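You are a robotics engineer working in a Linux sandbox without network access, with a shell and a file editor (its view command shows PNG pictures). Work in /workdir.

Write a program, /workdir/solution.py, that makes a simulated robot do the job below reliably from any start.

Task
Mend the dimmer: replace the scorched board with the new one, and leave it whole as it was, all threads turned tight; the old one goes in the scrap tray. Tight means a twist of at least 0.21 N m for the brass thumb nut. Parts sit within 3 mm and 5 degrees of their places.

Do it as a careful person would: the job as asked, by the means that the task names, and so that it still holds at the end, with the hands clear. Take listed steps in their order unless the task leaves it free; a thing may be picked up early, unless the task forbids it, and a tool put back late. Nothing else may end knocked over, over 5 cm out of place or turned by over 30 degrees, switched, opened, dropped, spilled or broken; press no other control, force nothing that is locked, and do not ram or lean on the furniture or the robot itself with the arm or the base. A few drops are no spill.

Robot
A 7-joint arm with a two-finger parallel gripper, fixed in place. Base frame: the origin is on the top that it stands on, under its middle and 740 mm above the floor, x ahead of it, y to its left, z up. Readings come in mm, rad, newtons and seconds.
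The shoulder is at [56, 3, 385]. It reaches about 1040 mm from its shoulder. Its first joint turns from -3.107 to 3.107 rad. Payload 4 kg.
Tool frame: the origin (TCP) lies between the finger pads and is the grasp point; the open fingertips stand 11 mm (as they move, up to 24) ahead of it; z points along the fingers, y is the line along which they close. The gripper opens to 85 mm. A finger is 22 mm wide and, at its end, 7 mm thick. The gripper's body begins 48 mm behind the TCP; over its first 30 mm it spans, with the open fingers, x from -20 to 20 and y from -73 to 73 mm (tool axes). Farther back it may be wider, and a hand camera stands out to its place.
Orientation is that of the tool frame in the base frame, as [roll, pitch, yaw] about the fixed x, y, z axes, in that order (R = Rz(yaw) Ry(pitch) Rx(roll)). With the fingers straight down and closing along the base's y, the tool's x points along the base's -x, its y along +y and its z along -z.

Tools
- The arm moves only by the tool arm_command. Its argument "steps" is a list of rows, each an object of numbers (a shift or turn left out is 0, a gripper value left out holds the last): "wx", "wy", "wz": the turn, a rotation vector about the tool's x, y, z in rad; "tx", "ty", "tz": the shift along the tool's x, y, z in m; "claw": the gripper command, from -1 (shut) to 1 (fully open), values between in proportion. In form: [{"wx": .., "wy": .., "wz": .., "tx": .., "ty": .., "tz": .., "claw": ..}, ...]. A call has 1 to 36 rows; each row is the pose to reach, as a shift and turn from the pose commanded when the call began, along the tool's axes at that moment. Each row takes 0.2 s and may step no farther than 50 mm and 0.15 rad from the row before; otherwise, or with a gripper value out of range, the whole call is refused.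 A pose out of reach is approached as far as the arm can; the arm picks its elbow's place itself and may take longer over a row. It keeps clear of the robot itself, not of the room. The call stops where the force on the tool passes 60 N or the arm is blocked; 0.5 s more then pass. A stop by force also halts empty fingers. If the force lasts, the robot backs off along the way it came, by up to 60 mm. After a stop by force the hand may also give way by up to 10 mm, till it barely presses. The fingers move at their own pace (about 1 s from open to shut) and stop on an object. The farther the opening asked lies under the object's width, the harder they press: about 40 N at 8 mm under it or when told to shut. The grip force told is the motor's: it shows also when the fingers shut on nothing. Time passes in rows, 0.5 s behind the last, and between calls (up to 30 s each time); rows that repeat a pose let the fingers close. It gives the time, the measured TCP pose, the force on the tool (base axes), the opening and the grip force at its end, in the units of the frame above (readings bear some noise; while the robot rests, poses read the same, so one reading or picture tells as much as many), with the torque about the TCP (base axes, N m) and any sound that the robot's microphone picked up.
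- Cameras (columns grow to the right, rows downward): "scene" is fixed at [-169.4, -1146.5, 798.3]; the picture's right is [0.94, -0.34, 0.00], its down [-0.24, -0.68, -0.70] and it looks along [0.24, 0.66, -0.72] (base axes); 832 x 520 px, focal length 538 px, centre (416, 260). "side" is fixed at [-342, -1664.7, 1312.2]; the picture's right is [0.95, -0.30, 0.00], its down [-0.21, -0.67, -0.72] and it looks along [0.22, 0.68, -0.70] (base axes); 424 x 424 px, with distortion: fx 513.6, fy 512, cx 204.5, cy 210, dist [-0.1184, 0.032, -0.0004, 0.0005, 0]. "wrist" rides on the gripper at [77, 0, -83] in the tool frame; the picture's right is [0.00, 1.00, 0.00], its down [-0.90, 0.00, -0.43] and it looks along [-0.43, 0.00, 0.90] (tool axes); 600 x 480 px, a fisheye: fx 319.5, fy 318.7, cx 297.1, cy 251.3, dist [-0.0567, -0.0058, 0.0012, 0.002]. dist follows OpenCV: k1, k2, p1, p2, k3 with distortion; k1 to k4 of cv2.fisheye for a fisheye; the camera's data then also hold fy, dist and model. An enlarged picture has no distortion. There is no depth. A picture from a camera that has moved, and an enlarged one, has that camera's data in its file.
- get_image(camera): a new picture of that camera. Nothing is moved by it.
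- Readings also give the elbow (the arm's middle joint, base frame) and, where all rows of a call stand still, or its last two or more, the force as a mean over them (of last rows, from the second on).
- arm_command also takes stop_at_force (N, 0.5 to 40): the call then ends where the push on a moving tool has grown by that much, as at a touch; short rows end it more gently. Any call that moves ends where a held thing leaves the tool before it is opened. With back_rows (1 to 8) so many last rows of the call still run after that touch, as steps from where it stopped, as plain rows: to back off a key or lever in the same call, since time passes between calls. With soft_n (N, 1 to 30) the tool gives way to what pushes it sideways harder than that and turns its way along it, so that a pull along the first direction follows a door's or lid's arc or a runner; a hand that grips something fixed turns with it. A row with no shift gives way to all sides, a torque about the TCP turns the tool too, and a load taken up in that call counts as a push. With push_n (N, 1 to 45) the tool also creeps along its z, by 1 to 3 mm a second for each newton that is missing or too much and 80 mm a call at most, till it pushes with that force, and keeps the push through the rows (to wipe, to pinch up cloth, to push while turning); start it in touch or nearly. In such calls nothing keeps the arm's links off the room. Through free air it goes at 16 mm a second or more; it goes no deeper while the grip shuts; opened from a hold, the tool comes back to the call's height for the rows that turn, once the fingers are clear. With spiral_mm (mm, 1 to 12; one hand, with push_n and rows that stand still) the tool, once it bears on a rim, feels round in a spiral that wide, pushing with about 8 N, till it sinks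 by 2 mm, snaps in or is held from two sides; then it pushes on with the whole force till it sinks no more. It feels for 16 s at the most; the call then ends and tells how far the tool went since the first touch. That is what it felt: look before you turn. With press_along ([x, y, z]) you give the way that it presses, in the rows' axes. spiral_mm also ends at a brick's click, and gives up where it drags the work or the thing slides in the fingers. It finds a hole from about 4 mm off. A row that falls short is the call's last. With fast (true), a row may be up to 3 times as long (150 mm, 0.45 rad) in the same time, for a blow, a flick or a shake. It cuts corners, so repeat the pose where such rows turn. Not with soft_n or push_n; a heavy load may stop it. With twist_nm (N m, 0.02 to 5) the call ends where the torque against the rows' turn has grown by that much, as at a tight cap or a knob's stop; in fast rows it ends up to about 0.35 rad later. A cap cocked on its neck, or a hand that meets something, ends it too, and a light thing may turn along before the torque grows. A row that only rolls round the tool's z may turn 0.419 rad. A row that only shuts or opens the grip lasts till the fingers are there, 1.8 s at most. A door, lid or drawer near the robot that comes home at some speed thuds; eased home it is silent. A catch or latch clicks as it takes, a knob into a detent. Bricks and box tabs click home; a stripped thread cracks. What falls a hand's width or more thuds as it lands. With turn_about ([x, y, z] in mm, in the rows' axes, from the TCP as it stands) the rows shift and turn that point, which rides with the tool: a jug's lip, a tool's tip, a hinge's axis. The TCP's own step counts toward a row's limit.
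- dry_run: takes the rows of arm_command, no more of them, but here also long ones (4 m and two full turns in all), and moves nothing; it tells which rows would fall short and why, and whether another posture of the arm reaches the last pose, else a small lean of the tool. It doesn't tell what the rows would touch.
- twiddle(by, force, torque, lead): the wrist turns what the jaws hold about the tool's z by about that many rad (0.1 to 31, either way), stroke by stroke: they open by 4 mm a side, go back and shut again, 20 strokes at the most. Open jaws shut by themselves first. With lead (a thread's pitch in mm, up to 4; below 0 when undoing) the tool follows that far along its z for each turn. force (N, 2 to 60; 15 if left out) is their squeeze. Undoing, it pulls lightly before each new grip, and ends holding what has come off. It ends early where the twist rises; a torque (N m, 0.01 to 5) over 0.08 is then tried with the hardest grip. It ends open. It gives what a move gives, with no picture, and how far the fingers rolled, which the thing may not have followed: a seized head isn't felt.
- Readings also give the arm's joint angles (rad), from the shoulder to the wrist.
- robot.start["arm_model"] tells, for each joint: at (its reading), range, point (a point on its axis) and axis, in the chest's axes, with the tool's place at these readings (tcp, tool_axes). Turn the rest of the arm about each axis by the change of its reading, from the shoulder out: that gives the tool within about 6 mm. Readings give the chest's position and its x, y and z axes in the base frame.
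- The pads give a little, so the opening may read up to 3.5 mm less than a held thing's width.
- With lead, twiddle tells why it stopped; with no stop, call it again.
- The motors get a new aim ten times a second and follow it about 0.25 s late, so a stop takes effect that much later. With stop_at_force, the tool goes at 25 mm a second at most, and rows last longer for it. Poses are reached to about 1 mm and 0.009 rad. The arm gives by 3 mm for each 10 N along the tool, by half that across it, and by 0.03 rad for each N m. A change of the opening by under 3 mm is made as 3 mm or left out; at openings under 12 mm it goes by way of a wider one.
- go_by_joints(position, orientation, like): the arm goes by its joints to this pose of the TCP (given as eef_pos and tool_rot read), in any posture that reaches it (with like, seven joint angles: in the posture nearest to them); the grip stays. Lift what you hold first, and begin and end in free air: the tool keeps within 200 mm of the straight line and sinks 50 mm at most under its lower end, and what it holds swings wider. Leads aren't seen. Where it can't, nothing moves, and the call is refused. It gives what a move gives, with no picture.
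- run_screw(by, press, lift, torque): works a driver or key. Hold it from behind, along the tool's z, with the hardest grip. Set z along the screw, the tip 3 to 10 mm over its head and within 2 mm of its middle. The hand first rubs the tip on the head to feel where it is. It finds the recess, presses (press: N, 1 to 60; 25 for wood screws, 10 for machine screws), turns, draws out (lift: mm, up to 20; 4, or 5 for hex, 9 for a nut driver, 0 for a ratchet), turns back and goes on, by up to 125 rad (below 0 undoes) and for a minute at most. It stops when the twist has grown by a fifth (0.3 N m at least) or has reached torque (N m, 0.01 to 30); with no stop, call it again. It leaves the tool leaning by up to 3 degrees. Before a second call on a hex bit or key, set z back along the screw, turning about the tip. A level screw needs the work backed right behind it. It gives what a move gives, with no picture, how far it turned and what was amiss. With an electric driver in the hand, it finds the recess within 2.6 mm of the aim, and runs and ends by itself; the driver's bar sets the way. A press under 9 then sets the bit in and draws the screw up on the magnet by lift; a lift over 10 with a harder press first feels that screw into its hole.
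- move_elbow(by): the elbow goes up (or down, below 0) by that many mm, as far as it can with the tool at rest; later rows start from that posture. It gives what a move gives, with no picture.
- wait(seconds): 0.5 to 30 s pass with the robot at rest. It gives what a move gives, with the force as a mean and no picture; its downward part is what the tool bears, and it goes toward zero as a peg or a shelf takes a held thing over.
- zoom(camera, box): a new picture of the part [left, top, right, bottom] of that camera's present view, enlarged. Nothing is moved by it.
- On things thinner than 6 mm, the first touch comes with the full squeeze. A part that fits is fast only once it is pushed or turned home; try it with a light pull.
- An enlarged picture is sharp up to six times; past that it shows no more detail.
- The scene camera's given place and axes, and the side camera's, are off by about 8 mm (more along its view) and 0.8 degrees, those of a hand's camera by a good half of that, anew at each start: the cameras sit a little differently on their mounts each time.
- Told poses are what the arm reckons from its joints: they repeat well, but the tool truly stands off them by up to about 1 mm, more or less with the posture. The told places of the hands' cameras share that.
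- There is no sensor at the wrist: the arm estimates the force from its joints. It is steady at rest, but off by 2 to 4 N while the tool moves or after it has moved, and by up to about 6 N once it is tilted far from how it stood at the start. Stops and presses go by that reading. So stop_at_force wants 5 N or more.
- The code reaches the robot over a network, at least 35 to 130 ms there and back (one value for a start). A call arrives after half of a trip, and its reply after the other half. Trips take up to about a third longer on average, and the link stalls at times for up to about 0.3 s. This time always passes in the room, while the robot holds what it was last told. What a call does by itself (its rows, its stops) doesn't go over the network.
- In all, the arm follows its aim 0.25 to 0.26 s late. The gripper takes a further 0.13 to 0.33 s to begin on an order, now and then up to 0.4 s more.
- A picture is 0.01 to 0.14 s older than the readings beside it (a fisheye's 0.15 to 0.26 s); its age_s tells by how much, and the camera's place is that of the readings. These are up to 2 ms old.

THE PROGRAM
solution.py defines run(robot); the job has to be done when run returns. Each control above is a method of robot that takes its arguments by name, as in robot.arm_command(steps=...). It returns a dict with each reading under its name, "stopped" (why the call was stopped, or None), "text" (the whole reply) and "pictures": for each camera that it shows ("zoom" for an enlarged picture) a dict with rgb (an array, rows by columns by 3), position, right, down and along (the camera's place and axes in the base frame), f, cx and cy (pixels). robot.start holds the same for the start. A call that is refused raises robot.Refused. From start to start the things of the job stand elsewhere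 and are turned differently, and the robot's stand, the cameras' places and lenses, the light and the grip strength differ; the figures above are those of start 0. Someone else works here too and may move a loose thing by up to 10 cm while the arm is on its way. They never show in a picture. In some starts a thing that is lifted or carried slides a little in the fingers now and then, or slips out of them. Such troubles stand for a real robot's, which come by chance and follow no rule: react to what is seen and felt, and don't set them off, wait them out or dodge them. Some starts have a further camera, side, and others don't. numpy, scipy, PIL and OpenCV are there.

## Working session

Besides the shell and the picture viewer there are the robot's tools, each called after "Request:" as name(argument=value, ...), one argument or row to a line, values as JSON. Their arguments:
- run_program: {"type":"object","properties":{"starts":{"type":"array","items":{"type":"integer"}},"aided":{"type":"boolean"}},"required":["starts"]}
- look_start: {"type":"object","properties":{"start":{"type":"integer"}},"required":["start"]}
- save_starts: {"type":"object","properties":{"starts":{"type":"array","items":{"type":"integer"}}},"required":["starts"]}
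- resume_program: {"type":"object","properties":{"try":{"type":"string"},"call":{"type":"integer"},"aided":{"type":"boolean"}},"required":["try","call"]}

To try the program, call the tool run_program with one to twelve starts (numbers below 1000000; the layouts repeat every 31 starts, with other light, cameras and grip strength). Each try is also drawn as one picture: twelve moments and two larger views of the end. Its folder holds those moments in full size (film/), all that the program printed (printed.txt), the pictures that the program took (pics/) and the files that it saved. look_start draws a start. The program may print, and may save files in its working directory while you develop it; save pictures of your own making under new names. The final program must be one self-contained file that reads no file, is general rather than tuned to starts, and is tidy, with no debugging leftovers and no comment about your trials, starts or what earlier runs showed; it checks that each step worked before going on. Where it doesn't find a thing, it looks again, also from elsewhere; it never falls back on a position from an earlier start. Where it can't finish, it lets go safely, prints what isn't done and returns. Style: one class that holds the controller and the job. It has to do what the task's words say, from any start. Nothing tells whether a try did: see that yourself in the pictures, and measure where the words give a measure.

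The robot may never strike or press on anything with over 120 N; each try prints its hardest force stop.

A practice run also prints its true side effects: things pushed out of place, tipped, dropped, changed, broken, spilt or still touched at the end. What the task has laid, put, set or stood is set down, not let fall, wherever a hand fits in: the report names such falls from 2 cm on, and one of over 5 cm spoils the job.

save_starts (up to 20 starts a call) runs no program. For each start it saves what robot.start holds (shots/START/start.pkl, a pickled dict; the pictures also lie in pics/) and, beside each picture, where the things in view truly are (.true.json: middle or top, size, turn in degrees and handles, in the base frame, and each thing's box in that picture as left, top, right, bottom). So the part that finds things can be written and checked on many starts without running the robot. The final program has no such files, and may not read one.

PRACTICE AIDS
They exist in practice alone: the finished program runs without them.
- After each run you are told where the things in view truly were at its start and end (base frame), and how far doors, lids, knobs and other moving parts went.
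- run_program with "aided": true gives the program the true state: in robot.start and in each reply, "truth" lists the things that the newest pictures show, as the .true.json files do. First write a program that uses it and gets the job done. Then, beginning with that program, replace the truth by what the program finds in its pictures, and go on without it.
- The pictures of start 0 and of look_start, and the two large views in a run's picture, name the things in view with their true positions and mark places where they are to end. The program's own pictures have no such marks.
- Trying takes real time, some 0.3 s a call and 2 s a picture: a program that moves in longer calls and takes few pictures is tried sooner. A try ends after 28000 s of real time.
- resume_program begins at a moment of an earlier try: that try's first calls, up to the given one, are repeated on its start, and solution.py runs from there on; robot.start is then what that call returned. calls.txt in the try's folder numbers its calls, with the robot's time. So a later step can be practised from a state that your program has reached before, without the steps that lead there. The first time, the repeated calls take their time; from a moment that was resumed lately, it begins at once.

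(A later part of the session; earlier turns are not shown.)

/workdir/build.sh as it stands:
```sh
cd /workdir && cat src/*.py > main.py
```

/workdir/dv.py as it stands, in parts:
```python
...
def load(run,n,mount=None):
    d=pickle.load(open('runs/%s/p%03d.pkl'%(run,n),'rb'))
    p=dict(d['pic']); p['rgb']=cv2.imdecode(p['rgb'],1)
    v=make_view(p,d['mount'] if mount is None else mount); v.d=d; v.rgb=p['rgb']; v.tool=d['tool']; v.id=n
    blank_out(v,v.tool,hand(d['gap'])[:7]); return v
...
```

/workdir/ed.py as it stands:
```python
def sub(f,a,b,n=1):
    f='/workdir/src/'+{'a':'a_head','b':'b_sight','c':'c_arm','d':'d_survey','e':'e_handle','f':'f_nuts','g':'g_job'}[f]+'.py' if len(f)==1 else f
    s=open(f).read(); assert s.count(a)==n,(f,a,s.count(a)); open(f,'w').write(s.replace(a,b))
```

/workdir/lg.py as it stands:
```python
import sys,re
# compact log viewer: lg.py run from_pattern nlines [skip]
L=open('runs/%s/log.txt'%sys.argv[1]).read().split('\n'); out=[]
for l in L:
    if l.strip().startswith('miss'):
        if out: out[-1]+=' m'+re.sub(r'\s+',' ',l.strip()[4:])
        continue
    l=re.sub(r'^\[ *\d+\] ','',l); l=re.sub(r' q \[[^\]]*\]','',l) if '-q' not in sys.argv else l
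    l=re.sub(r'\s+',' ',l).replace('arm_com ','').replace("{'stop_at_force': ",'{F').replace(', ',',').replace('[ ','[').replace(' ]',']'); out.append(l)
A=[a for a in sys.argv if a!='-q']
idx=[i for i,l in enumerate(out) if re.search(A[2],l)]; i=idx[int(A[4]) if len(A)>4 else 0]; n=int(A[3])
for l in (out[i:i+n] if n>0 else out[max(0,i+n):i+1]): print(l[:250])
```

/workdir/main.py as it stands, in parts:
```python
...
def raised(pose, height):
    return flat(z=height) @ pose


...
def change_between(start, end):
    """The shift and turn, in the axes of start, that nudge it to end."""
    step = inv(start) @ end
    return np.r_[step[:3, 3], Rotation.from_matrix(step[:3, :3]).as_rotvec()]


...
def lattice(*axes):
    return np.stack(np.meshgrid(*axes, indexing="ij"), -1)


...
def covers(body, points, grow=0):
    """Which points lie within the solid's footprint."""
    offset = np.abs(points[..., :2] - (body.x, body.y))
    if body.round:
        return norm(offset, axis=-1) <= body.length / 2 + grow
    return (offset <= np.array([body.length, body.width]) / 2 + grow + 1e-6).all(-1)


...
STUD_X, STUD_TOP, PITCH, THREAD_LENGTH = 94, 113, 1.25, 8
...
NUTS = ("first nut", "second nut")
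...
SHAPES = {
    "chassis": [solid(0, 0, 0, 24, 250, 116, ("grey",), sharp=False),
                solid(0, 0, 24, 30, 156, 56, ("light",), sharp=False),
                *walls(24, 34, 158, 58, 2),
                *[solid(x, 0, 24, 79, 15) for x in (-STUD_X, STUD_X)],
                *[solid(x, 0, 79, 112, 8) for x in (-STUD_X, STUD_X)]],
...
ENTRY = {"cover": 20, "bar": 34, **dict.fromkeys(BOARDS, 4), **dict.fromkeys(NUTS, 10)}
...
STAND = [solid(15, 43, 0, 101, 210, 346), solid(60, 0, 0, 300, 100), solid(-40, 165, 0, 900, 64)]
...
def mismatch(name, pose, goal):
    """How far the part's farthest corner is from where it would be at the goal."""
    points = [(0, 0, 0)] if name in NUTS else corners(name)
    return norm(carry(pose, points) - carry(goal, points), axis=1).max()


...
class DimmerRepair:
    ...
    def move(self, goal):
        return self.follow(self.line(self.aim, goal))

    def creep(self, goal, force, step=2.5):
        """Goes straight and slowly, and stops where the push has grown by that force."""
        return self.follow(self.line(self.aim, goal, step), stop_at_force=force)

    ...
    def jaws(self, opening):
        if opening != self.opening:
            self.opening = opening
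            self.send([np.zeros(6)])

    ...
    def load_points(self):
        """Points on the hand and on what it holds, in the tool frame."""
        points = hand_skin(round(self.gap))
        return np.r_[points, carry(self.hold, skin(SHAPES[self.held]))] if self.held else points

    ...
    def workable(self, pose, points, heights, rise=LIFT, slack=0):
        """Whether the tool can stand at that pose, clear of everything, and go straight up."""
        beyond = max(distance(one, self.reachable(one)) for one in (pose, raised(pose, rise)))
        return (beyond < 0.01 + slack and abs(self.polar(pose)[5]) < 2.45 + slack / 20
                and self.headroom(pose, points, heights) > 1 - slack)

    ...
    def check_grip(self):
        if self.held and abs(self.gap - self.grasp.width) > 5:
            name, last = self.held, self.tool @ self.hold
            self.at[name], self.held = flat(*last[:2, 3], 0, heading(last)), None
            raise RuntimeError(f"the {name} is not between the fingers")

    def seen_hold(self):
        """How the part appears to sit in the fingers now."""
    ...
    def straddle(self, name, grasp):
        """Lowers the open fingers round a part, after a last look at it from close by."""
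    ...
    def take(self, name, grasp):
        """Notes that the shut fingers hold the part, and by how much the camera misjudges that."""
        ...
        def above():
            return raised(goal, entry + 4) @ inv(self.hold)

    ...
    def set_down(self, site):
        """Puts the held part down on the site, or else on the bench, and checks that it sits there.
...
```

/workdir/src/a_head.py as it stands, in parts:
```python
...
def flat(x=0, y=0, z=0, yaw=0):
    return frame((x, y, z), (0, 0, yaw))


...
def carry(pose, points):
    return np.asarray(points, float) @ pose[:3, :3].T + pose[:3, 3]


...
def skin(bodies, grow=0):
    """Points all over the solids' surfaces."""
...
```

```bash
cd /workdir && python lg.py 029_start10 'put_on new board' 34 -q| cut -c1-250; echo; python lg.py 029_start17 'put_on cover' 50 | cut -c1-200
```

```text
put_on new board
locate chassis
 #248 14 t 494.4 [377.2,382.3,198.8] F [-1.5,0.4,-0.1] gap 43.9 0.0 q [0.78 0.67 -0.15 1.62 0.12 0.85 -0.03]  m [-1. -1. -2. 2.9 -2.8 -2.5]
 fit p050 chassis q 0.70 n 437 [363.47 360.64 0. 54.68] change [-0.41 -0.36 0. -0. 0. -0.07]
 search [51] 10 140 score 0.76 [363.41 361.18 0. 54.74] was [363.41 361.18 0. 54.74] 0.2s
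 fit p052 chassis q 0.70 n 437 [363.46 360.66 0. 54.68] change [-0.4 -0.33 0. -0. 0. -0.07]
locate new board
 #253 13 t 501.5 [121.0,292.9,212.2] F [-0.4,1.1,-0.6] gap 43.9 0.1 q [1.08 0.34 -0.36 2.25 0.22 0.59 -0.08]  m [-1.4 -1. -2.5 -0.2 -5.6 -1.8]
 fit p053 board q 0.85 n 325 [122.08 267.26 -0. 87.64] change [0.15 -0.07 -0. -0. -0. 0.04]
pick new board
 #256 5 t 504.8 [122.4,267.8,87.2] F [-0.9,1.0,-0.1] gap 43.9 0.1 q [1.31 0.69 -0.03 2.43 0.43 0.04 -0.23]  m [0.8 0.6 0.1 0.3 6.6 2.4]
 fit p054 board q 0.93 n 287 [122.62 267.05 -0. 87.65] change [-0.18 -0.54 0. -0. -0. 0.01]
 #259 1 t 507.3 [122.4,267.3,59.8] F [-1.4,0.0,0.2] gap 43.9 0.1 q [1.36 0.78 0.04 2.43 0.43 -0.08 -0.23]  m [ 0.2 0.3 -0.3 0.1 3.6 2.2]
 #260 6 {F10} t 509.1 [122.1,267.7,31.8] F [-1.0,-0.3,-1.6] gap 43.9 0.2 q [1.4 0.89 0.09 2.42 0.41 -0.18 -0.22]  m [-0.1 0.7 -0.3 2.1 3.5 2.2]
 #261 1 t 510.0 [122.0,267.3,31.7] F [-1.1,-0.1,-1.3] gap 43.9 0.1 q [1.4 0.89 0.09 2.42 0.41 -0.18 -0.22]  m [-0.2 0.3 -0.4 2.1 3.5 2.2]
 #262 1 t 511.6 [122.0,267.4,31.8] F [-0.9,-0.7,-0.7] gap 24.1 34.6 q [1.4 0.89 0.09 2.42 0.41 -0.18 -0.22]  m [-0.2 0.4 -0.3 2.1 3.5 2.2]
 fit p055 board HELD q 0.95 n 190 [122.43 266.92 0.59 87.62] change [-0.17 0.05 0.71 -0.31 0.1 -0.18]
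 fit p055 board HELD q 0.95 n 190 [122.43 266.92 0.6 87.62] change [-0.17 0.05 0.71 -0.31 0.1 -0.18]
 #265 1 t 514.2 [122.0,267.5,36.6] F [-1.8,-0.4,-1.9] gap 24.1 34.9 q [1.4 0.87 0.08 2.43 0.42 -0.16 -0.22]  m [-0.2 0.5 -0.5 2.1 3.5 2.2]
 #266 1 t 515.0 [122.0,267.5,37.1] F [-2.0,-0.1,-2.0] gap 24.1 34.9 q [1.4 0.86 0.08 2.42 0.42 -0.16 -0.22]  m [-0.2 0.5 0. 2.1 3.5 2.2]
 fit p056 board HELD q 0.97 n 190 [122.33 267.25 5.87 87.64] change [-0.17 0.04 0.71 -0.3 0.16 -0.16]
 fit p056 board HELD q 0.97 n 190 [122.33 267.25 5.87 87.64] change [-0.17 0.04 0.71 -0.3 0.16 -0.16]
set_down chassis
locate chassis
 #269 16 t 518.5 [121.2,249.6,174.1] F [0.3,0.2,-4.3] gap 21.2 34.8 q [1.09 0.39 -0.31 2.4 0.33 0.4 -0.15] ['stops so far: 1,the hardest at 60 N','stopped in row 6: the force on the tool passed its limit at 60 N (the readings are from after the stop)
!! locate raised the arm was stopped on its way (stopped in row 6: the force on the tool passed its limit at 60 N (the readings are from after the stop); the commanded pose is now the measured one)
!! set_down raised the arm was stopped on its way (stopped in row 6: the force on the tool passed its limit at 60 N (the readings are from after the stop); the commanded pose is now the measured one)
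!! put_on raised the arm was stopped on its way (stopped in row 6: the force on the tool passed its limit at 60 N (the readings are from after the stop); the commanded pose is now the measured one)
back_off
 #270 9 {F25} t 520.0 [120.0,244.5,176.9] F [0.3,0.3,-1.2] gap 21.2 34.5 q [1.07 0.38 -0.33 2.41 0.32 0.41 -0.14] ['stops so far: 1,the hardest at 60 N',"stopped in row 4: the force on the tool changed by as much as was asked; the commanded pose now 
put_on new board
set_down chassis
locate chassis
 #271 15 t 523.8 [288.6,446.4,200.7] F [-0.9,-1.4,-0.3] gap 22.0 35.1 q [0.98 0.68 -0.19 1.6 0.16 0.87 -0.28] ['stops so far: 1,the hardest at 60 N'] m [ 0.1 0.1 0.1 2. -5.8 2.7]

put_on cover
locate chassis
 #357 3 t 590.9 [455.7,-2.7,200.4] F [-0.1,-0.9,0.4] gap 44.0 0.0  m [-0.5 -0.1 -0.2 0.6 0. 2.7]
 fit p078 chassis q 0.68 n 234 [428.53 -2.51 0. 0.49] change [-0.01 0.28 0. -0. 0. -0.04]
 search [79] 21 140 score 0.73 [428.54 -2.79 0. 0.53] was [428.54 -2.79 0. 0.53] 0.3s
 fit p080 chassis q 0.67 n 234 [428.53 -2.51 0. 0.49] change [-0.01 0.28 0. -0. 0. -0.04]
locate cover
 #362 14 t 596.4 [644.0,-17.7,261.4] F [-0.1,-0.8,0.0] gap 44.0 0.1  m [-0.5 -0.2 -0.6 -1.1 6.5 -1.7]
 fit p081 cover q 0.79 n 182 [639.43 8.69 -0. 99.88] change [-0.38 -0.37 -0. 0. 0. -0.12]
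pick cover
 #365 1 t 599.0 [644.0,-17.6,261.3] F [-0.2,-0.9,0.0] gap 38.0 0.2  m [-0.5 -0.1 -0.7 -1.1 6.5 0.3]
 #366 20 t 603.6 [641.3,1.9,261.0] F [-1.0,-1.2,0.1] gap 38.0 0.0  m [ 0. -0.5 -1. -1.6 3. -1.8]
 #367 9 t 606.0 [639.5,9.1,154.2] F [-0.5,-1.5,0.5] gap 38.0 0.0  m [-0.7 0.5 -0.7 -1.3 7.5 -1.2]
 fit p082 cover q 0.80 n 136 [639.8 8.86 -0. 99.85] change [0.11 -0.39 -0. 0. -0. -0.03]
 #370 1 t 608.0 [640.4,9.0,127.1] F [-0.3,-0.2,0.6] gap 38.0 0.1  m [-0.2 0.2 -0.8 -0.9 5.5 -2.7]
 #371 6 {F10} t 609.7 [640.2,8.9,98.9] F [-0.5,-0.4,0.0] gap 38.0 0.1  m [-0.4 0.1 -1. -0.9 5.5 -2.7]
 #372 1 t 610.5 [640.1,8.7,99.3] F [-0.6,-0.4,0.3] gap 38.0 0.1  m [-0.5 -0.1 -0.6 -0.9 5.5 -2.7]
 #373 1 t 611.3 [640.1,8.7,99.2] F [-0.6,-0.3,0.2] gap 38.0 0.0  m [-0.5 -0.1 -0.7 -0.9 5.5 -2.7]
 #374 1 t 612.0 [640.3,8.0,100.5] F [-1.2,-1.0,0.3] gap 38.0 0.0  m [-0.3 -0.8 0.6 0.6 -3.5 -2.7]
 #375 1 t 612.8 [640.6,8.5,99.6] F [-0.7,-1.3,-0.4] gap 38.0 0.1  m [-0. -0.3 -0.3 2.2 -1.2 -2.7]
 #376 1 t 614.1 [640.5,8.4,99.6] F [-1.7,-1.8,0.3] gap 18.0 36.4  m [-0.1 -0.4 -0.3 2.2 -1.2 6.3]
 fit p083 cover HELD q 0.68 n 111 [640.17 9.09 -0.65 100.15] change [0.27 -0.14 -0.71 -0.09 -0.45 -0.08]
 fit p083 cover HELD q 0.68 n 111 [640.17 9.09 -0.65 100.15] change [0.26 -0.14 -0.71 -0.09 -0.45 -0.08]
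 #379 1 t 616.4 [640.4,8.5,103.1] F [-1.3,-1.5,-4.9] gap 18.0 36.2  m [-0.2 -0.3 -1.8 2.2 -1.2 6.3]
 #380 1 t 617.2 [640.6,8.5,103.3] F [-1.4,-1.5,-4.8] gap 18.0 36.6  m [-0. -0.3 -1.6 2.2 -1.2 6.3]
 fit p084 cover HELD q 0.68 n 111 [640.29 8.98 2.98 100.24] change [0.22 -0.17 -0.71 -0.09 -0.44 0.03]
 fit p084 cover HELD q 0.68 n 111 [640.29 8.98 2.98 100.23] change [0.22 -0.17 -0.71 -0.09 -0.43 0.02]
set_down chassis
locate bar
 #383 20 t 620.2 [639.7,8.3,258.9] F [-1.6,0.3,0.0] gap 0.0 29.3 ['heard: thud','stopped in row 5: the held thing left the tool; the commanded pose is now the measured one'] m [ 25. 22.8 1.2 2.2 -5.8 
!! locate raised the cover is not between the fingers
!! set_down raised the cover is not between the fingers
!! put_on raised the cover is not between the fingers
back_off
 #384 1 t 621.8 [639.6,8.2,259.2] F [-1.7,0.8,-0.3] gap 50.0 0.0  m [-0.1 -0.1 0.3 -2. -0.1 -0. ]
 #385 8 {F25} t 624.0 [639.7,8.0,298.9] F [0.0,0.0,-1.4] gap 50.0 0.0  m [ 0. -0.3 0. 0. 0. 0. ]
put_on cover
locate chassis
 #386 17 t 628.0 [456.1,-2.7,200.6] F [-0.3,-0.6,0.0] gap 50.0 0.0  m [-0.1 -0.3 0. 1.6 2. 3.4]
 fit p085 chassis q 0.75 n 235 [428.49 -2.84 0. 0.51] change [-0.05 -0.33 0. 0. 0. 0.02]
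locate cover
 #389 15 t 633.2 [641.5,-17.8,261.4] F [-1.0,-1.2,0.0] gap 50.0 0.1  m [-0.1 0.1 -0.6 -5. 0.1 3.7]
 fit p086 cover q 0.23 n 182 [631.85 -0.36 -0. 92.11] change [-8.89 7.77 -0. -0. 0. -1.5]
 search [87] 4 140 score 0.40 [603.04 0. 0. 93.61] was [639.04 9. 0. 93.61] 0.2s
 fit p088 cover q 0.32 n 228 [602.91 -1.37 0. 92.13] change [-1.36 0.21 0. 0. -0. -1.49]
 #394 3 t 636.4 [605.7,-26.9,262.4] F [-0.9,-1.3,0.2] gap 50.0 0.1  m [ 0.1 -0. 0.4 -4.8 -3.9 4.8]
 fit p089 cover q 0.45 n 182 [604.06 -0.82 0. 92.14] change [-0.89 -0.97 0. 0. -0. -1.47]
 search [90] 4 140 score 0.41 [603.04 0. 0. 90.61] was [603.04 0. 0. 93.61] 0.2s
 fit p091 cover q 0.46 n 182 [604.07 -0.83 0. 92.15] change [-0.89 -0.98 0. -0. -0. -1.47]
pick cover
```

View /workdir/runs/029_start10/film.png

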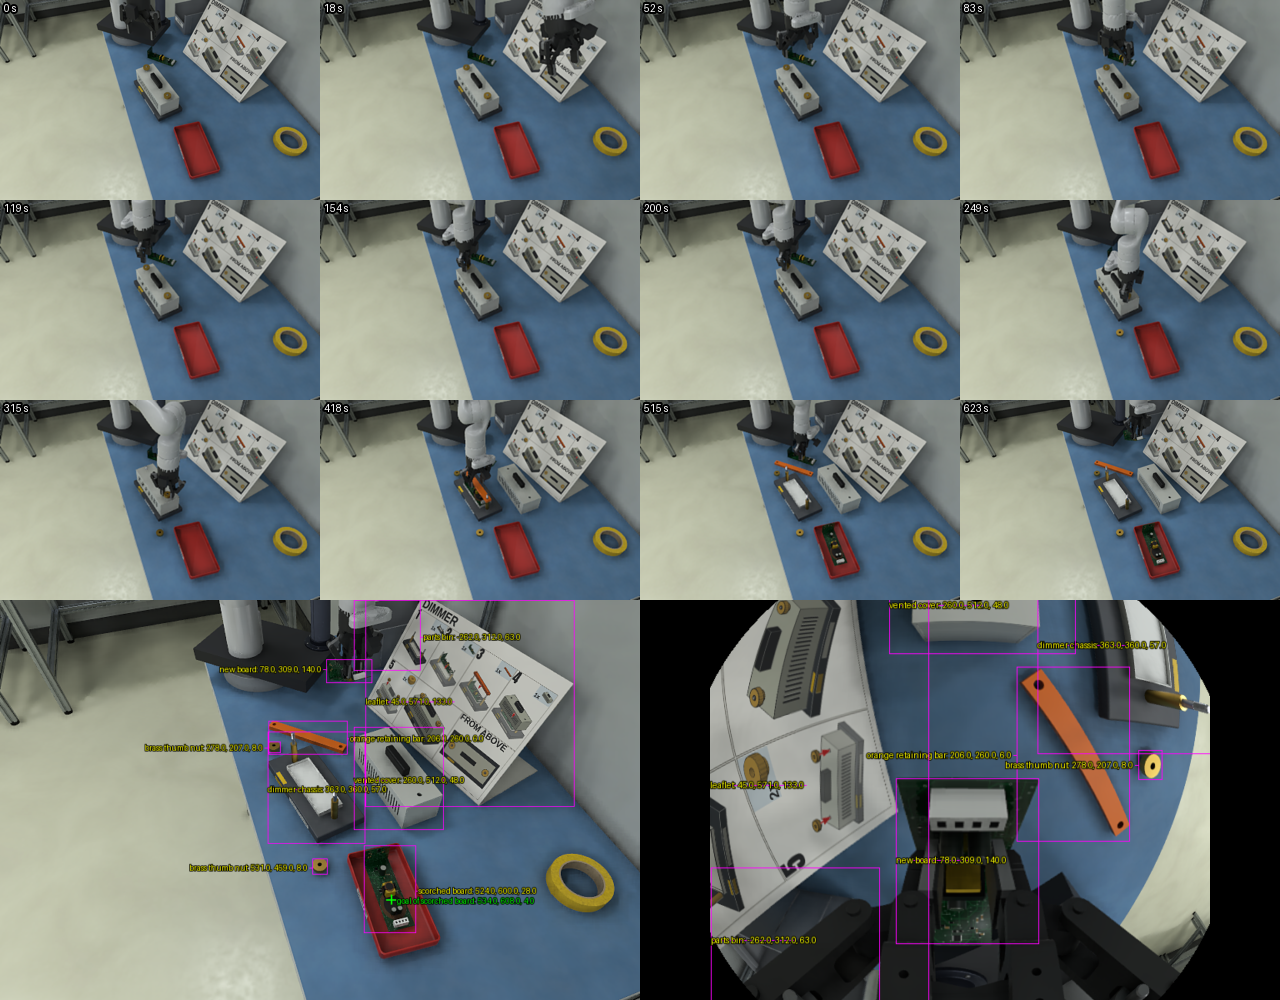

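```bash
cd /workdir && for f in runs/0[012]*/log.txt; do grep -H "left the tool" $f | grep -v "gap 2[6-9]\|gap 3" | sed 's/q \[[^]]*\]//' | cut -c6-170; done | head -30; ls -d runs/02[0-9]_* | wc -l; python - <<'E'
import json,glob,numpy as np,main as M
for s in range(31):
    for f in glob.glob('shots/%d/pics/*scene*.true.json'%s)+glob.glob('shots/%d/*scene*.true.json'%s):
        T=json.load(open(f)); T=T if isinstance(T,list) else T.get('things',T)
        if s==0: print(str(T)[:400])
E
```

```text
018_start7/log.txt:[1718] !! tighten raised the hand was stopped at the second nut (stopped in row 13: the held thing left the tool; the commanded pose is now the me
018_start7/log.txt:[1718] !! put_on raised the hand was stopped at the second nut (stopped in row 13: the held thing left the tool; the commanded pose is now the mea
023_start11/log.txt:[ 573]   #286 arm_com 9  t 512.2 [544.0, 524.6, 177.0] F [0.7, 1.0, -1.9] gap 0.0 21.3  ['stopped in row 4: the held thing left the tool; the com
023_start11/log.txt:[ 707]   #376 arm_com 4  t 649.9 [459.5, 517.0, 269.1] F [1.2, 0.7, -0.1] gap 0.0 32.3  ['stops so far: 7', 'stopped in row 4: the held thing lef
023_start2/log.txt:[ 714]   #423 arm_com 20  t 685.5 [207.3, 334.8, 246.5] F [1.4, -0.6, 2.4] gap 0.0 30.2  ['stopped in row 4: the held thing left the tool; the com
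027_start28/log.txt:[ 895]   #471 arm_com 20  t 767.1 [243.1, 675.7, 174.7] F [0.0, -2.5, 0.8] gap 0.0 27.9  ['stopped in row 4: the held thing left the tool; the co
027_start28/log.txt:[1148]   #631 arm_com 20  t 992.0 [243.7, 639.6, 197.2] F [-1.7, 0.3, -0.3] gap 0.0 26.1  ['stopped in row 4: the held thing left the tool; the c
029_start17/log.txt:[ 498]   #383 arm_com 20  t 620.2 [639.7, 8.3, 258.9] F [-1.6, 0.3, 0.0] gap 0.0 29.3  ['heard: thud', 'stopped in row 5: the held thing left the
44
[{'name': 'dimmer chassis', 'centre': [43.0, -326.0, 57.0], 'size': [250.0, 116.0, 113.0], 'yaw': -61.0, 'tilt': 0, 'foot_top_z': [0.0, 113.0], 'box': [311, 175, 431, 276]}, {'name': 'new board', 'centre': [237.0, -263.0, 24.0], 'size': [150.0, 50.0, 49.0], 'yaw': -89.0, 'tilt': 0, 'foot_top_z': [0.0, 49.0], 'box': [420, 162, 465, 220]}, {'name': 'vented cover', 'centre': [43.0, -326.0, 72.0], 'si
```

View /workdir/runs/029_start17/film.png

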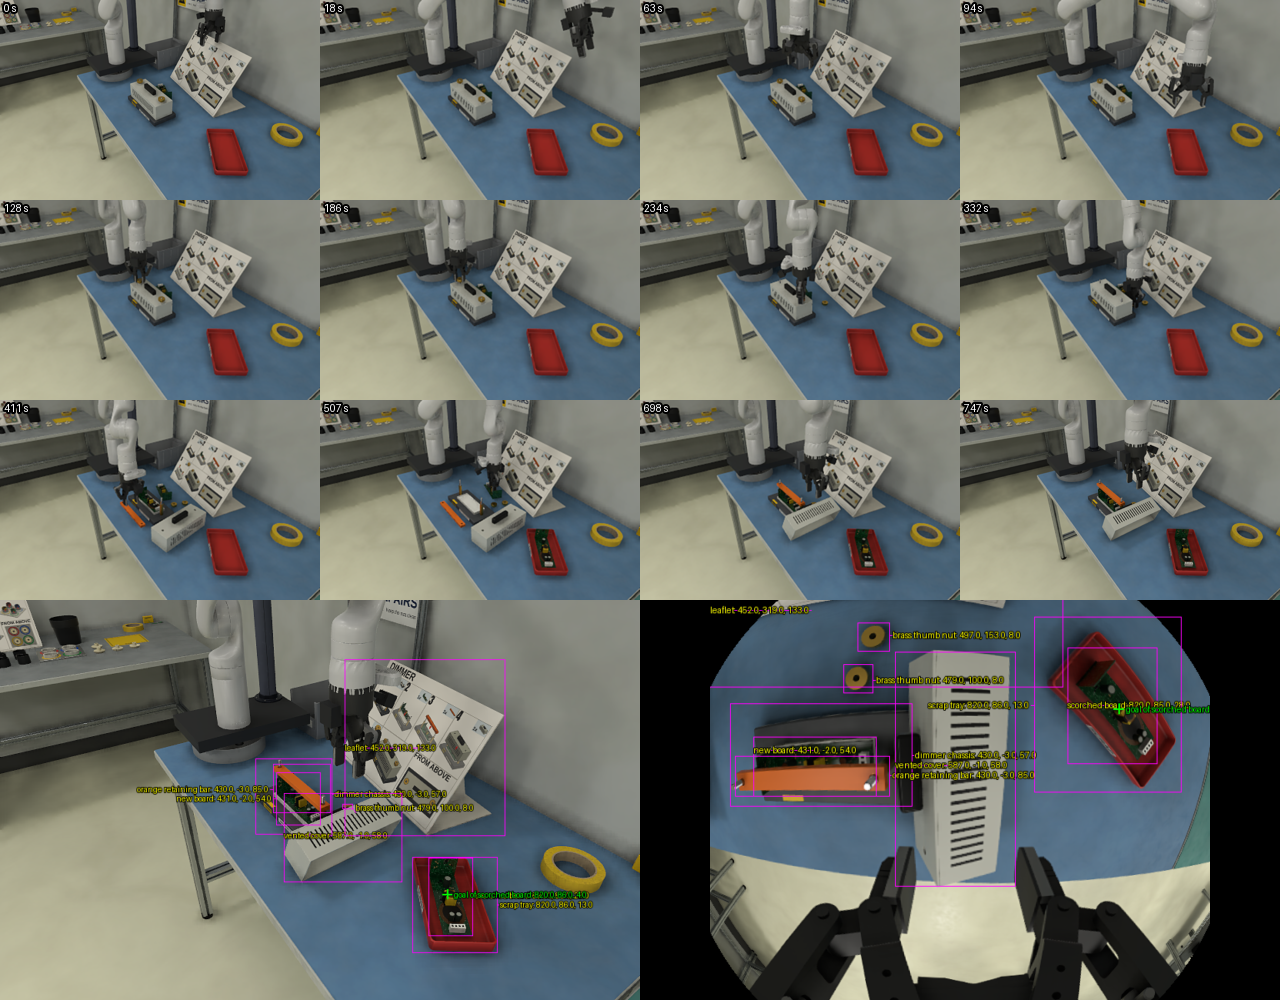

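```bash
cd /workdir && python - <<'E'
import json,glob,numpy as np,main as M
for s in range(31):
    T={}
    for f in glob.glob('shots/%d/pics/*.true.json'%s)+glob.glob('shots/%d/*.true.json'%s):
        for t in json.load(open(f)): T[t['name']]=t
    if 'new board' not in T: print(s,'-'); continue
    t=T['new board']; P=M.flat(*t['centre'][:2],0,np.radians(t['yaw']))
    pts=M.carry(P,M.skin(M.SHAPES['new board'])); b=M.STAND[0]
    d=np.max(np.abs(pts[:,:2]-(b.x,b.y))-(b.length/2,b.width/2),axis=1).min()
    if d<30: print(s,t['centre'],t['yaw'],'clearance %.0f'%d)
E
```

```text
Traceback (most recent call last):
  File "<stdin>", line 5, in <module>
TypeError: string indices must be integers, not 'str'
```

```bash
cd /workdir && cat > truths.py <<'E'
import json,glob
def truth(s):
    T={}
    for f in glob.glob('shots/%d/pics/*.true.json'%s)+glob.glob('shots/%d/*.true.json'%s):
        J=json.load(open(f)); J=J if isinstance(J,list) else J['things']
        for t in J: T[t['name']]=t
    return T
E
python - <<'E'
import numpy as np,main as M
from truths import truth
for s in range(31):
    T=truth(s)
    if 'new board' not in T: print(s,'-'); continue
    t=T['new board']; P=M.flat(*t['centre'][:2],0,np.radians(t['yaw']))
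    pts=M.carry(P,M.skin(M.SHAPES['new board'])); b=M.STAND[0]
    d=np.max(np.abs(pts[:,:2]-(b.x,b.y))-(b.length/2,b.width/2),axis=1).min()
    if d<30: print(s,t['centre'],t['yaw'],'clearance %.0f'%d)
E
```

```text
3 [204.0, 160.0, 24.0] 14.0 clearance 5
10 [122.0, 266.0, 24.0] 88.0 clearance -24
12 [181.0, 122.0, 24.0] 107.0 clearance 15
13 [188.0, 246.0, 24.0] -9.0 clearance 13
14 [192.0, 133.0, 24.0] 24.0 clearance -7
18 [207.0, 166.0, 24.0] 131.0 clearance 19
22 [139.0, 131.0, 24.0] -89.0 clearance -7
23 [171.0, -72.0, 24.0] -76.0 clearance 8
24 [184.0, 152.0, 24.0] 20.0 clearance -15
```

```bash
cd /workdir && python - <<'E'
from ed import sub
sub('c','''    @staticmethod
    def line(start, goal, step=45):
        change = change_between(start, goal)
        count = int(max(norm(change[:3]) / step, norm(change[3:]) / 0.135)) + 1
''','''    def line(self, start, goal, step=45):
        """The poses, one for each row, of a straight move; with a part in the hand it is gentler."""
        change = change_between(start, goal)
        step = min(step, 22) if self.held else step
        count = int(max(norm(change[:3]) / step, norm(change[3:]) / 0.135)) + 1
''')
sub('e','''        """How the part appears to sit in the fingers now."""''','''        """How the part appears to sit in the fingers now, or None if it does not show clearly."""''')
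sub('e','''        if best.quality < 0.45:
            raise RuntimeError(f"the {self.held} does not show clearly in the fingers")
        return inv(view.tool) @ best.pose

    def check_hold(self):
        self.hold = self.seen_hold() @ self.bias
''','''        return inv(view.tool) @ best.pose if best.quality > 0.45 else None

    def check_hold(self):
        """Notes how the part sits in the fingers, as it may slide; tells whether that showed."""
        seen = self.seen_hold()
        if seen is not None:
            self.hold = seen @ self.bias
        return seen is not None
''')
sub('e','''        if mismatch(name, seen, self.hold) < 3:
            self.bias = inv(seen) @ self.hold

    def pick(self, name, grasp):
        """Grips a part and lifts it: off its guides gently, off the bench backing away first."""
        on_bench = self.at[name][2, 3] < 2
        self.straddle(name, grasp)
        self.jaws(0)
        self.take(name, grasp)
        if on_bench:
            self.move(raised(self.aim, 5))
            self.move(flat(*-32 * self.aim[:2, 2]) @ self.aim)
        elif self.creep(raised(self.aim, ENTRY[name] + 3), 25, 5):
            self.check_grip()
            raise RuntimeError(f"the {name} is stuck")
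        self.check_hold()
        if not on_bench:
            self.move(raised(self.aim, STUD_TOP + 15 - (self.tool @ self.hold)[2, 3]))
''','''        if seen is not None and mismatch(name, seen, self.hold) < 3:
            self.bias = inv(seen) @ self.hold

    def slide_out(self):
        """Draws the held part out from under the stand's plate, should it reach under it."""
        part = carry(self.aim @ self.hold, skin(SHAPES[self.held]))
        if not covers(STAND[0], part, 8).any():
            return
        self.move(raised(self.aim, 5))
        points, heights = self.load_points(), self.heights()
        shifts = sorted(lattice(*[np.arange(-72, 73, 4)] * 2, [0]).reshape(-1, 3), key=norm)
        ways = [flat(*shift) @ self.aim for shift in shifts if not covers(STAND[0], part + shift, 8).any()]
        self.creep(next((way for way in ways if self.workable(way, points, heights)), ways[0]), 10, 5)

    def pick(self, name, grasp):
        """Grips a part and lifts it, gently till it is off whatever guides it."""
        on_bench = self.at[name][2, 3] < 2
        self.straddle(name, grasp)
        self.jaws(0)
        self.take(name, grasp)
        if on_bench:
            return self.slide_out()
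        if self.creep(raised(self.aim, ENTRY[name] + 3), 25, 5):
            self.check_grip()
            raise RuntimeError(f"the {name} is stuck")
        self.check_hold()
        self.move(raised(self.aim, STUD_TOP + 15 - (self.tool @ self.hold)[2, 3]))
''')
sub('e','''                with suppress(RuntimeError):
                    self.check_hold()
            if bears''','''                self.check_hold()
            if bears''')
sub('e','''        with suppress(RuntimeError):
            self.check_hold()
        self.check_grip()
        if self.creep(above(), 20):''','''        self.check_hold()
        if self.creep(above(), 20):''')
sub('e','''        self.check_hold()
        if guided and name in NUTS:''','''        if not self.check_hold() and site != "bench":
            return self.set_down("bench")
        if guided and name in NUTS:''')
E
sh build.sh; python -c "import main"; grep -n "self.line(\|DimmerRepair.line" main.py
```

```text
567:        return self.follow(self.line(self.aim, goal))
571:        return self.follow(self.line(self.aim, goal, step), stop_at_force=force)
627:        return [pose for pair in zip(poses, poses[1:]) for pose in self.line(*pair)]
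```

Request:
run_program(
  starts=[10,24],
  aided=true,
)

```text
start 10: the program ran to its end; ended at 1017 s after 535 calls; force stops 0; side effects: none; picture: runs/030_start10/film.png
truly, at the start (base frame, mm): dimmer chassis middle [363.0, 360.0, 57.0], turned 55.0 degrees; new board middle [122.0, 266.0, 24.0], turned 88.0 degrees; vented cover middle [363.0, 360.0, 72.0], turned 55.0 degrees; brass thumb nut middle [309.0, 283.0, 103.0], turned 55.0 degrees; brass thumb nut middle [417.0, 436.0, 103.0], turned 55.0 degrees; scrap top [534.0, 608.0, 4.0], turned 41.0 degrees
truly, at the end (base frame, mm): dimmer chassis middle [362.0, 360.0, 57.0], turned 54.0 degrees; new board middle [362.0, 360.0, 54.0], turned 54.0 degrees; vented cover middle [362.0, 361.0, 72.0], turned 54.0 degrees; brass thumb nut middle [308.0, 283.0, 103.0], turned 75.0 degrees; brass thumb nut middle [417.0, 436.0, 103.0], turned 119.0 degrees; scorched board middle [523.0, 599.0, 28.0], turned 41.0 degrees; scrap top [534.0, 608.0, 4.0], turned 41.0 degrees; scrap tray middle [534.0, 608.0, 13.0], turned 41.0 degrees; leaflet middle [45.0, 571.0, 133.0], turned 59.0 degrees
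Trouble: the bar does not show where it should.
The dimmer is mended.

start 24: the program ran to its end; ended at 1021 s after 729 calls; force stops 0; side effects: none; picture: runs/030_start24/film.png
truly, at the start (base frame, mm): dimmer chassis middle [486.0, 172.0, 57.0], turned -15.0 degrees; new board middle [184.0, 152.0, 24.0], turned 20.0 degrees; vented cover middle [486.0, 172.0, 72.0], turned -15.0 degrees; brass thumb nut middle [395.0, 196.0, 103.0], turned -15.0 degrees; brass thumb nut middle [576.0, 147.0, 103.0], turned -15.0 degrees; scrap top [760.0, 221.0, 4.0], turned -18.0 degrees; parts bin middle [35.0, 456.0, 63.0], turned 3.0 degrees; leaflet middle [579.0, 448.0, 133.0], turned -9.0 degrees
truly, at the end (base frame, mm): dimmer chassis middle [486.0, 172.0, 57.0], turned -15.0 degrees; new board middle [485.0, 172.0, 54.0], turned -15.0 degrees; orange retaining bar middle [299.0, 319.0, 12.0], turned 1.0 degrees; vented cover middle [747.0, 46.0, 48.0], turned -40.0 degrees; brass thumb nut middle [568.0, 9.0, 8.0], turned -34.0 degrees; brass thumb nut middle [568.0, 261.0, 8.0], turned 142.0 degrees; scorched board middle [760.0, 219.0, 28.0], turned -18.0 degrees; scrap top [760.0, 221.0, 4.0], turned -18.0 degrees; leaflet middle [579.0, 448.0, 133.0], turned -9.0 degrees; parts bin middle [35.0, 456.0, 63.0], turned 3.0 degrees
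Trouble: the first nut is not between the fingers.
Trouble: the bar is not between the fingers.
Trouble: the bar was not found.
Trouble: the bar was not found.
Trouble: the bar was not found.
Trouble: the bar was not found.
Trouble: the bar was not found.
Not done: put the bar in; put the cover in; put the first nut in; put the second nut in
```

```bash
cd /workdir && python lg.py 030_start24 'left the tool' -9 0| cut -c1-220; echo;  python lg.py 030_start24 'left the tool' -9 1| cut -c1-220;
```

```text
 #92 13 t 188.0 [394.8,196.6,128.2] F [-1.3,-0.8,-1.1] gap 38.0 0.0  m [-0.1 -0.1 -0.1 3.6 -2.4 -2.2]
 #93 13 t 192.6 [395.0,196.4,129.7] F [-2.6,-2.7,2.9] gap 29.1 33.1  m [ 0.1 -0.3 0.4 0.4 -0.1 2.9]
 #94 13 t 197.4 [395.2,196.7,129.0] F [0.2,1.0,0.1] gap 38.5 0.0  m [ 0.3 0. -0.3 3.6 -2.3 1.8]
 #95 13 t 202.0 [395.0,196.2,130.1] F [1.5,-0.8,2.0] gap 29.6 33.0  m [ 0.1 -0.5 0.3 2.8 -3. 2.9]
 #96 6 {F7} t 203.7 [394.8,196.5,143.6] F [0.9,-0.6,-0.7] gap 29.6 33.1  m [-0.1 -0.2 -0.2 3.4 -1.1 0.9]
 fit p023 nut HELD q 0.93 n 51 [394.63 196.17 115.57 162.25] change [0.09 -0.01 -1.35 0.01 0.38 -0.]
 fit p023 nut HELD q 0.93 n 51 [394.63 196.17 115.57 162.25] change [0.09 -0.01 -1.35 0.01 0.38 -0.]
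set_down bench
 #99 move_el 0 {'by': 120} t 207.1 [394.8,196.6,143.7] F [0.8,-1.6,-1.2] gap 29.6 32.3 ['out of reach,approached as far as the arm can: row 1']
 #100 20 t 210.8 [460.0,126.8,158.4] F [-0.2,-0.7,-0.5] gap 0.0 20.3 ['heard: thud','stopped in row 16: the held thing left the tool; the commanded pose is now the measured one'] m [-19.7 22. 0.6 0.5 0.4 535.2]

 #380 1 t 622.6 [297.7,314.7,55.0] F [-0.3,-0.4,-0.1] gap 43.9 0.1  m [-0.2 -0.7 0.2 -0.4 -3. 2.3]
 #381 1 t 623.3 [298.3,315.6,54.9] F [-0.3,0.2,-0.3] gap 43.9 0.0  m [ 0.4 0.2 0.1 -0.4 -3. 2.3]
 #382 6 {F10} t 625.0 [297.7,315.3,26.4] F [0.2,0.1,-0.4] gap 43.9 0.0  m [-0.2 -0.1 -0.4 4.6 3. 2.3]
 #383 1 t 625.8 [297.6,315.4,26.7] F [0.1,0.1,-0.5] gap 43.9 0.2  m [-0.3 -0. -0.1 4.6 3. 2.3]
 #384 1 t 627.3 [297.8,315.6,26.9] F [0.2,0.7,-1.1] gap 23.9 32.9  m [-0.1 0.2 0.1 4.6 3. 2.3]
 fit p082 bar HELD q 0.92 n 89 [296.91 315.46 0.14 -0.16] change [0.22 0.02 -0.26 0. 0.21 -0.13]
 fit p082 bar HELD q 0.92 n 89 [296.9 315.46 0.14 -0.16] change [0.22 0.02 -0.26 0. 0.21 -0.13]
set_down chassis
locate chassis
 #387 20 t 630.1 [297.9,315.3,127.9] F [-0.7,0.0,-1.3] gap 0.0 25.8 ['stopped in row 5: the held thing left the tool; the commanded pose is now the measured one'] m [-172.5 31.3 -73.1 7.9 2.2 202.4]
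```

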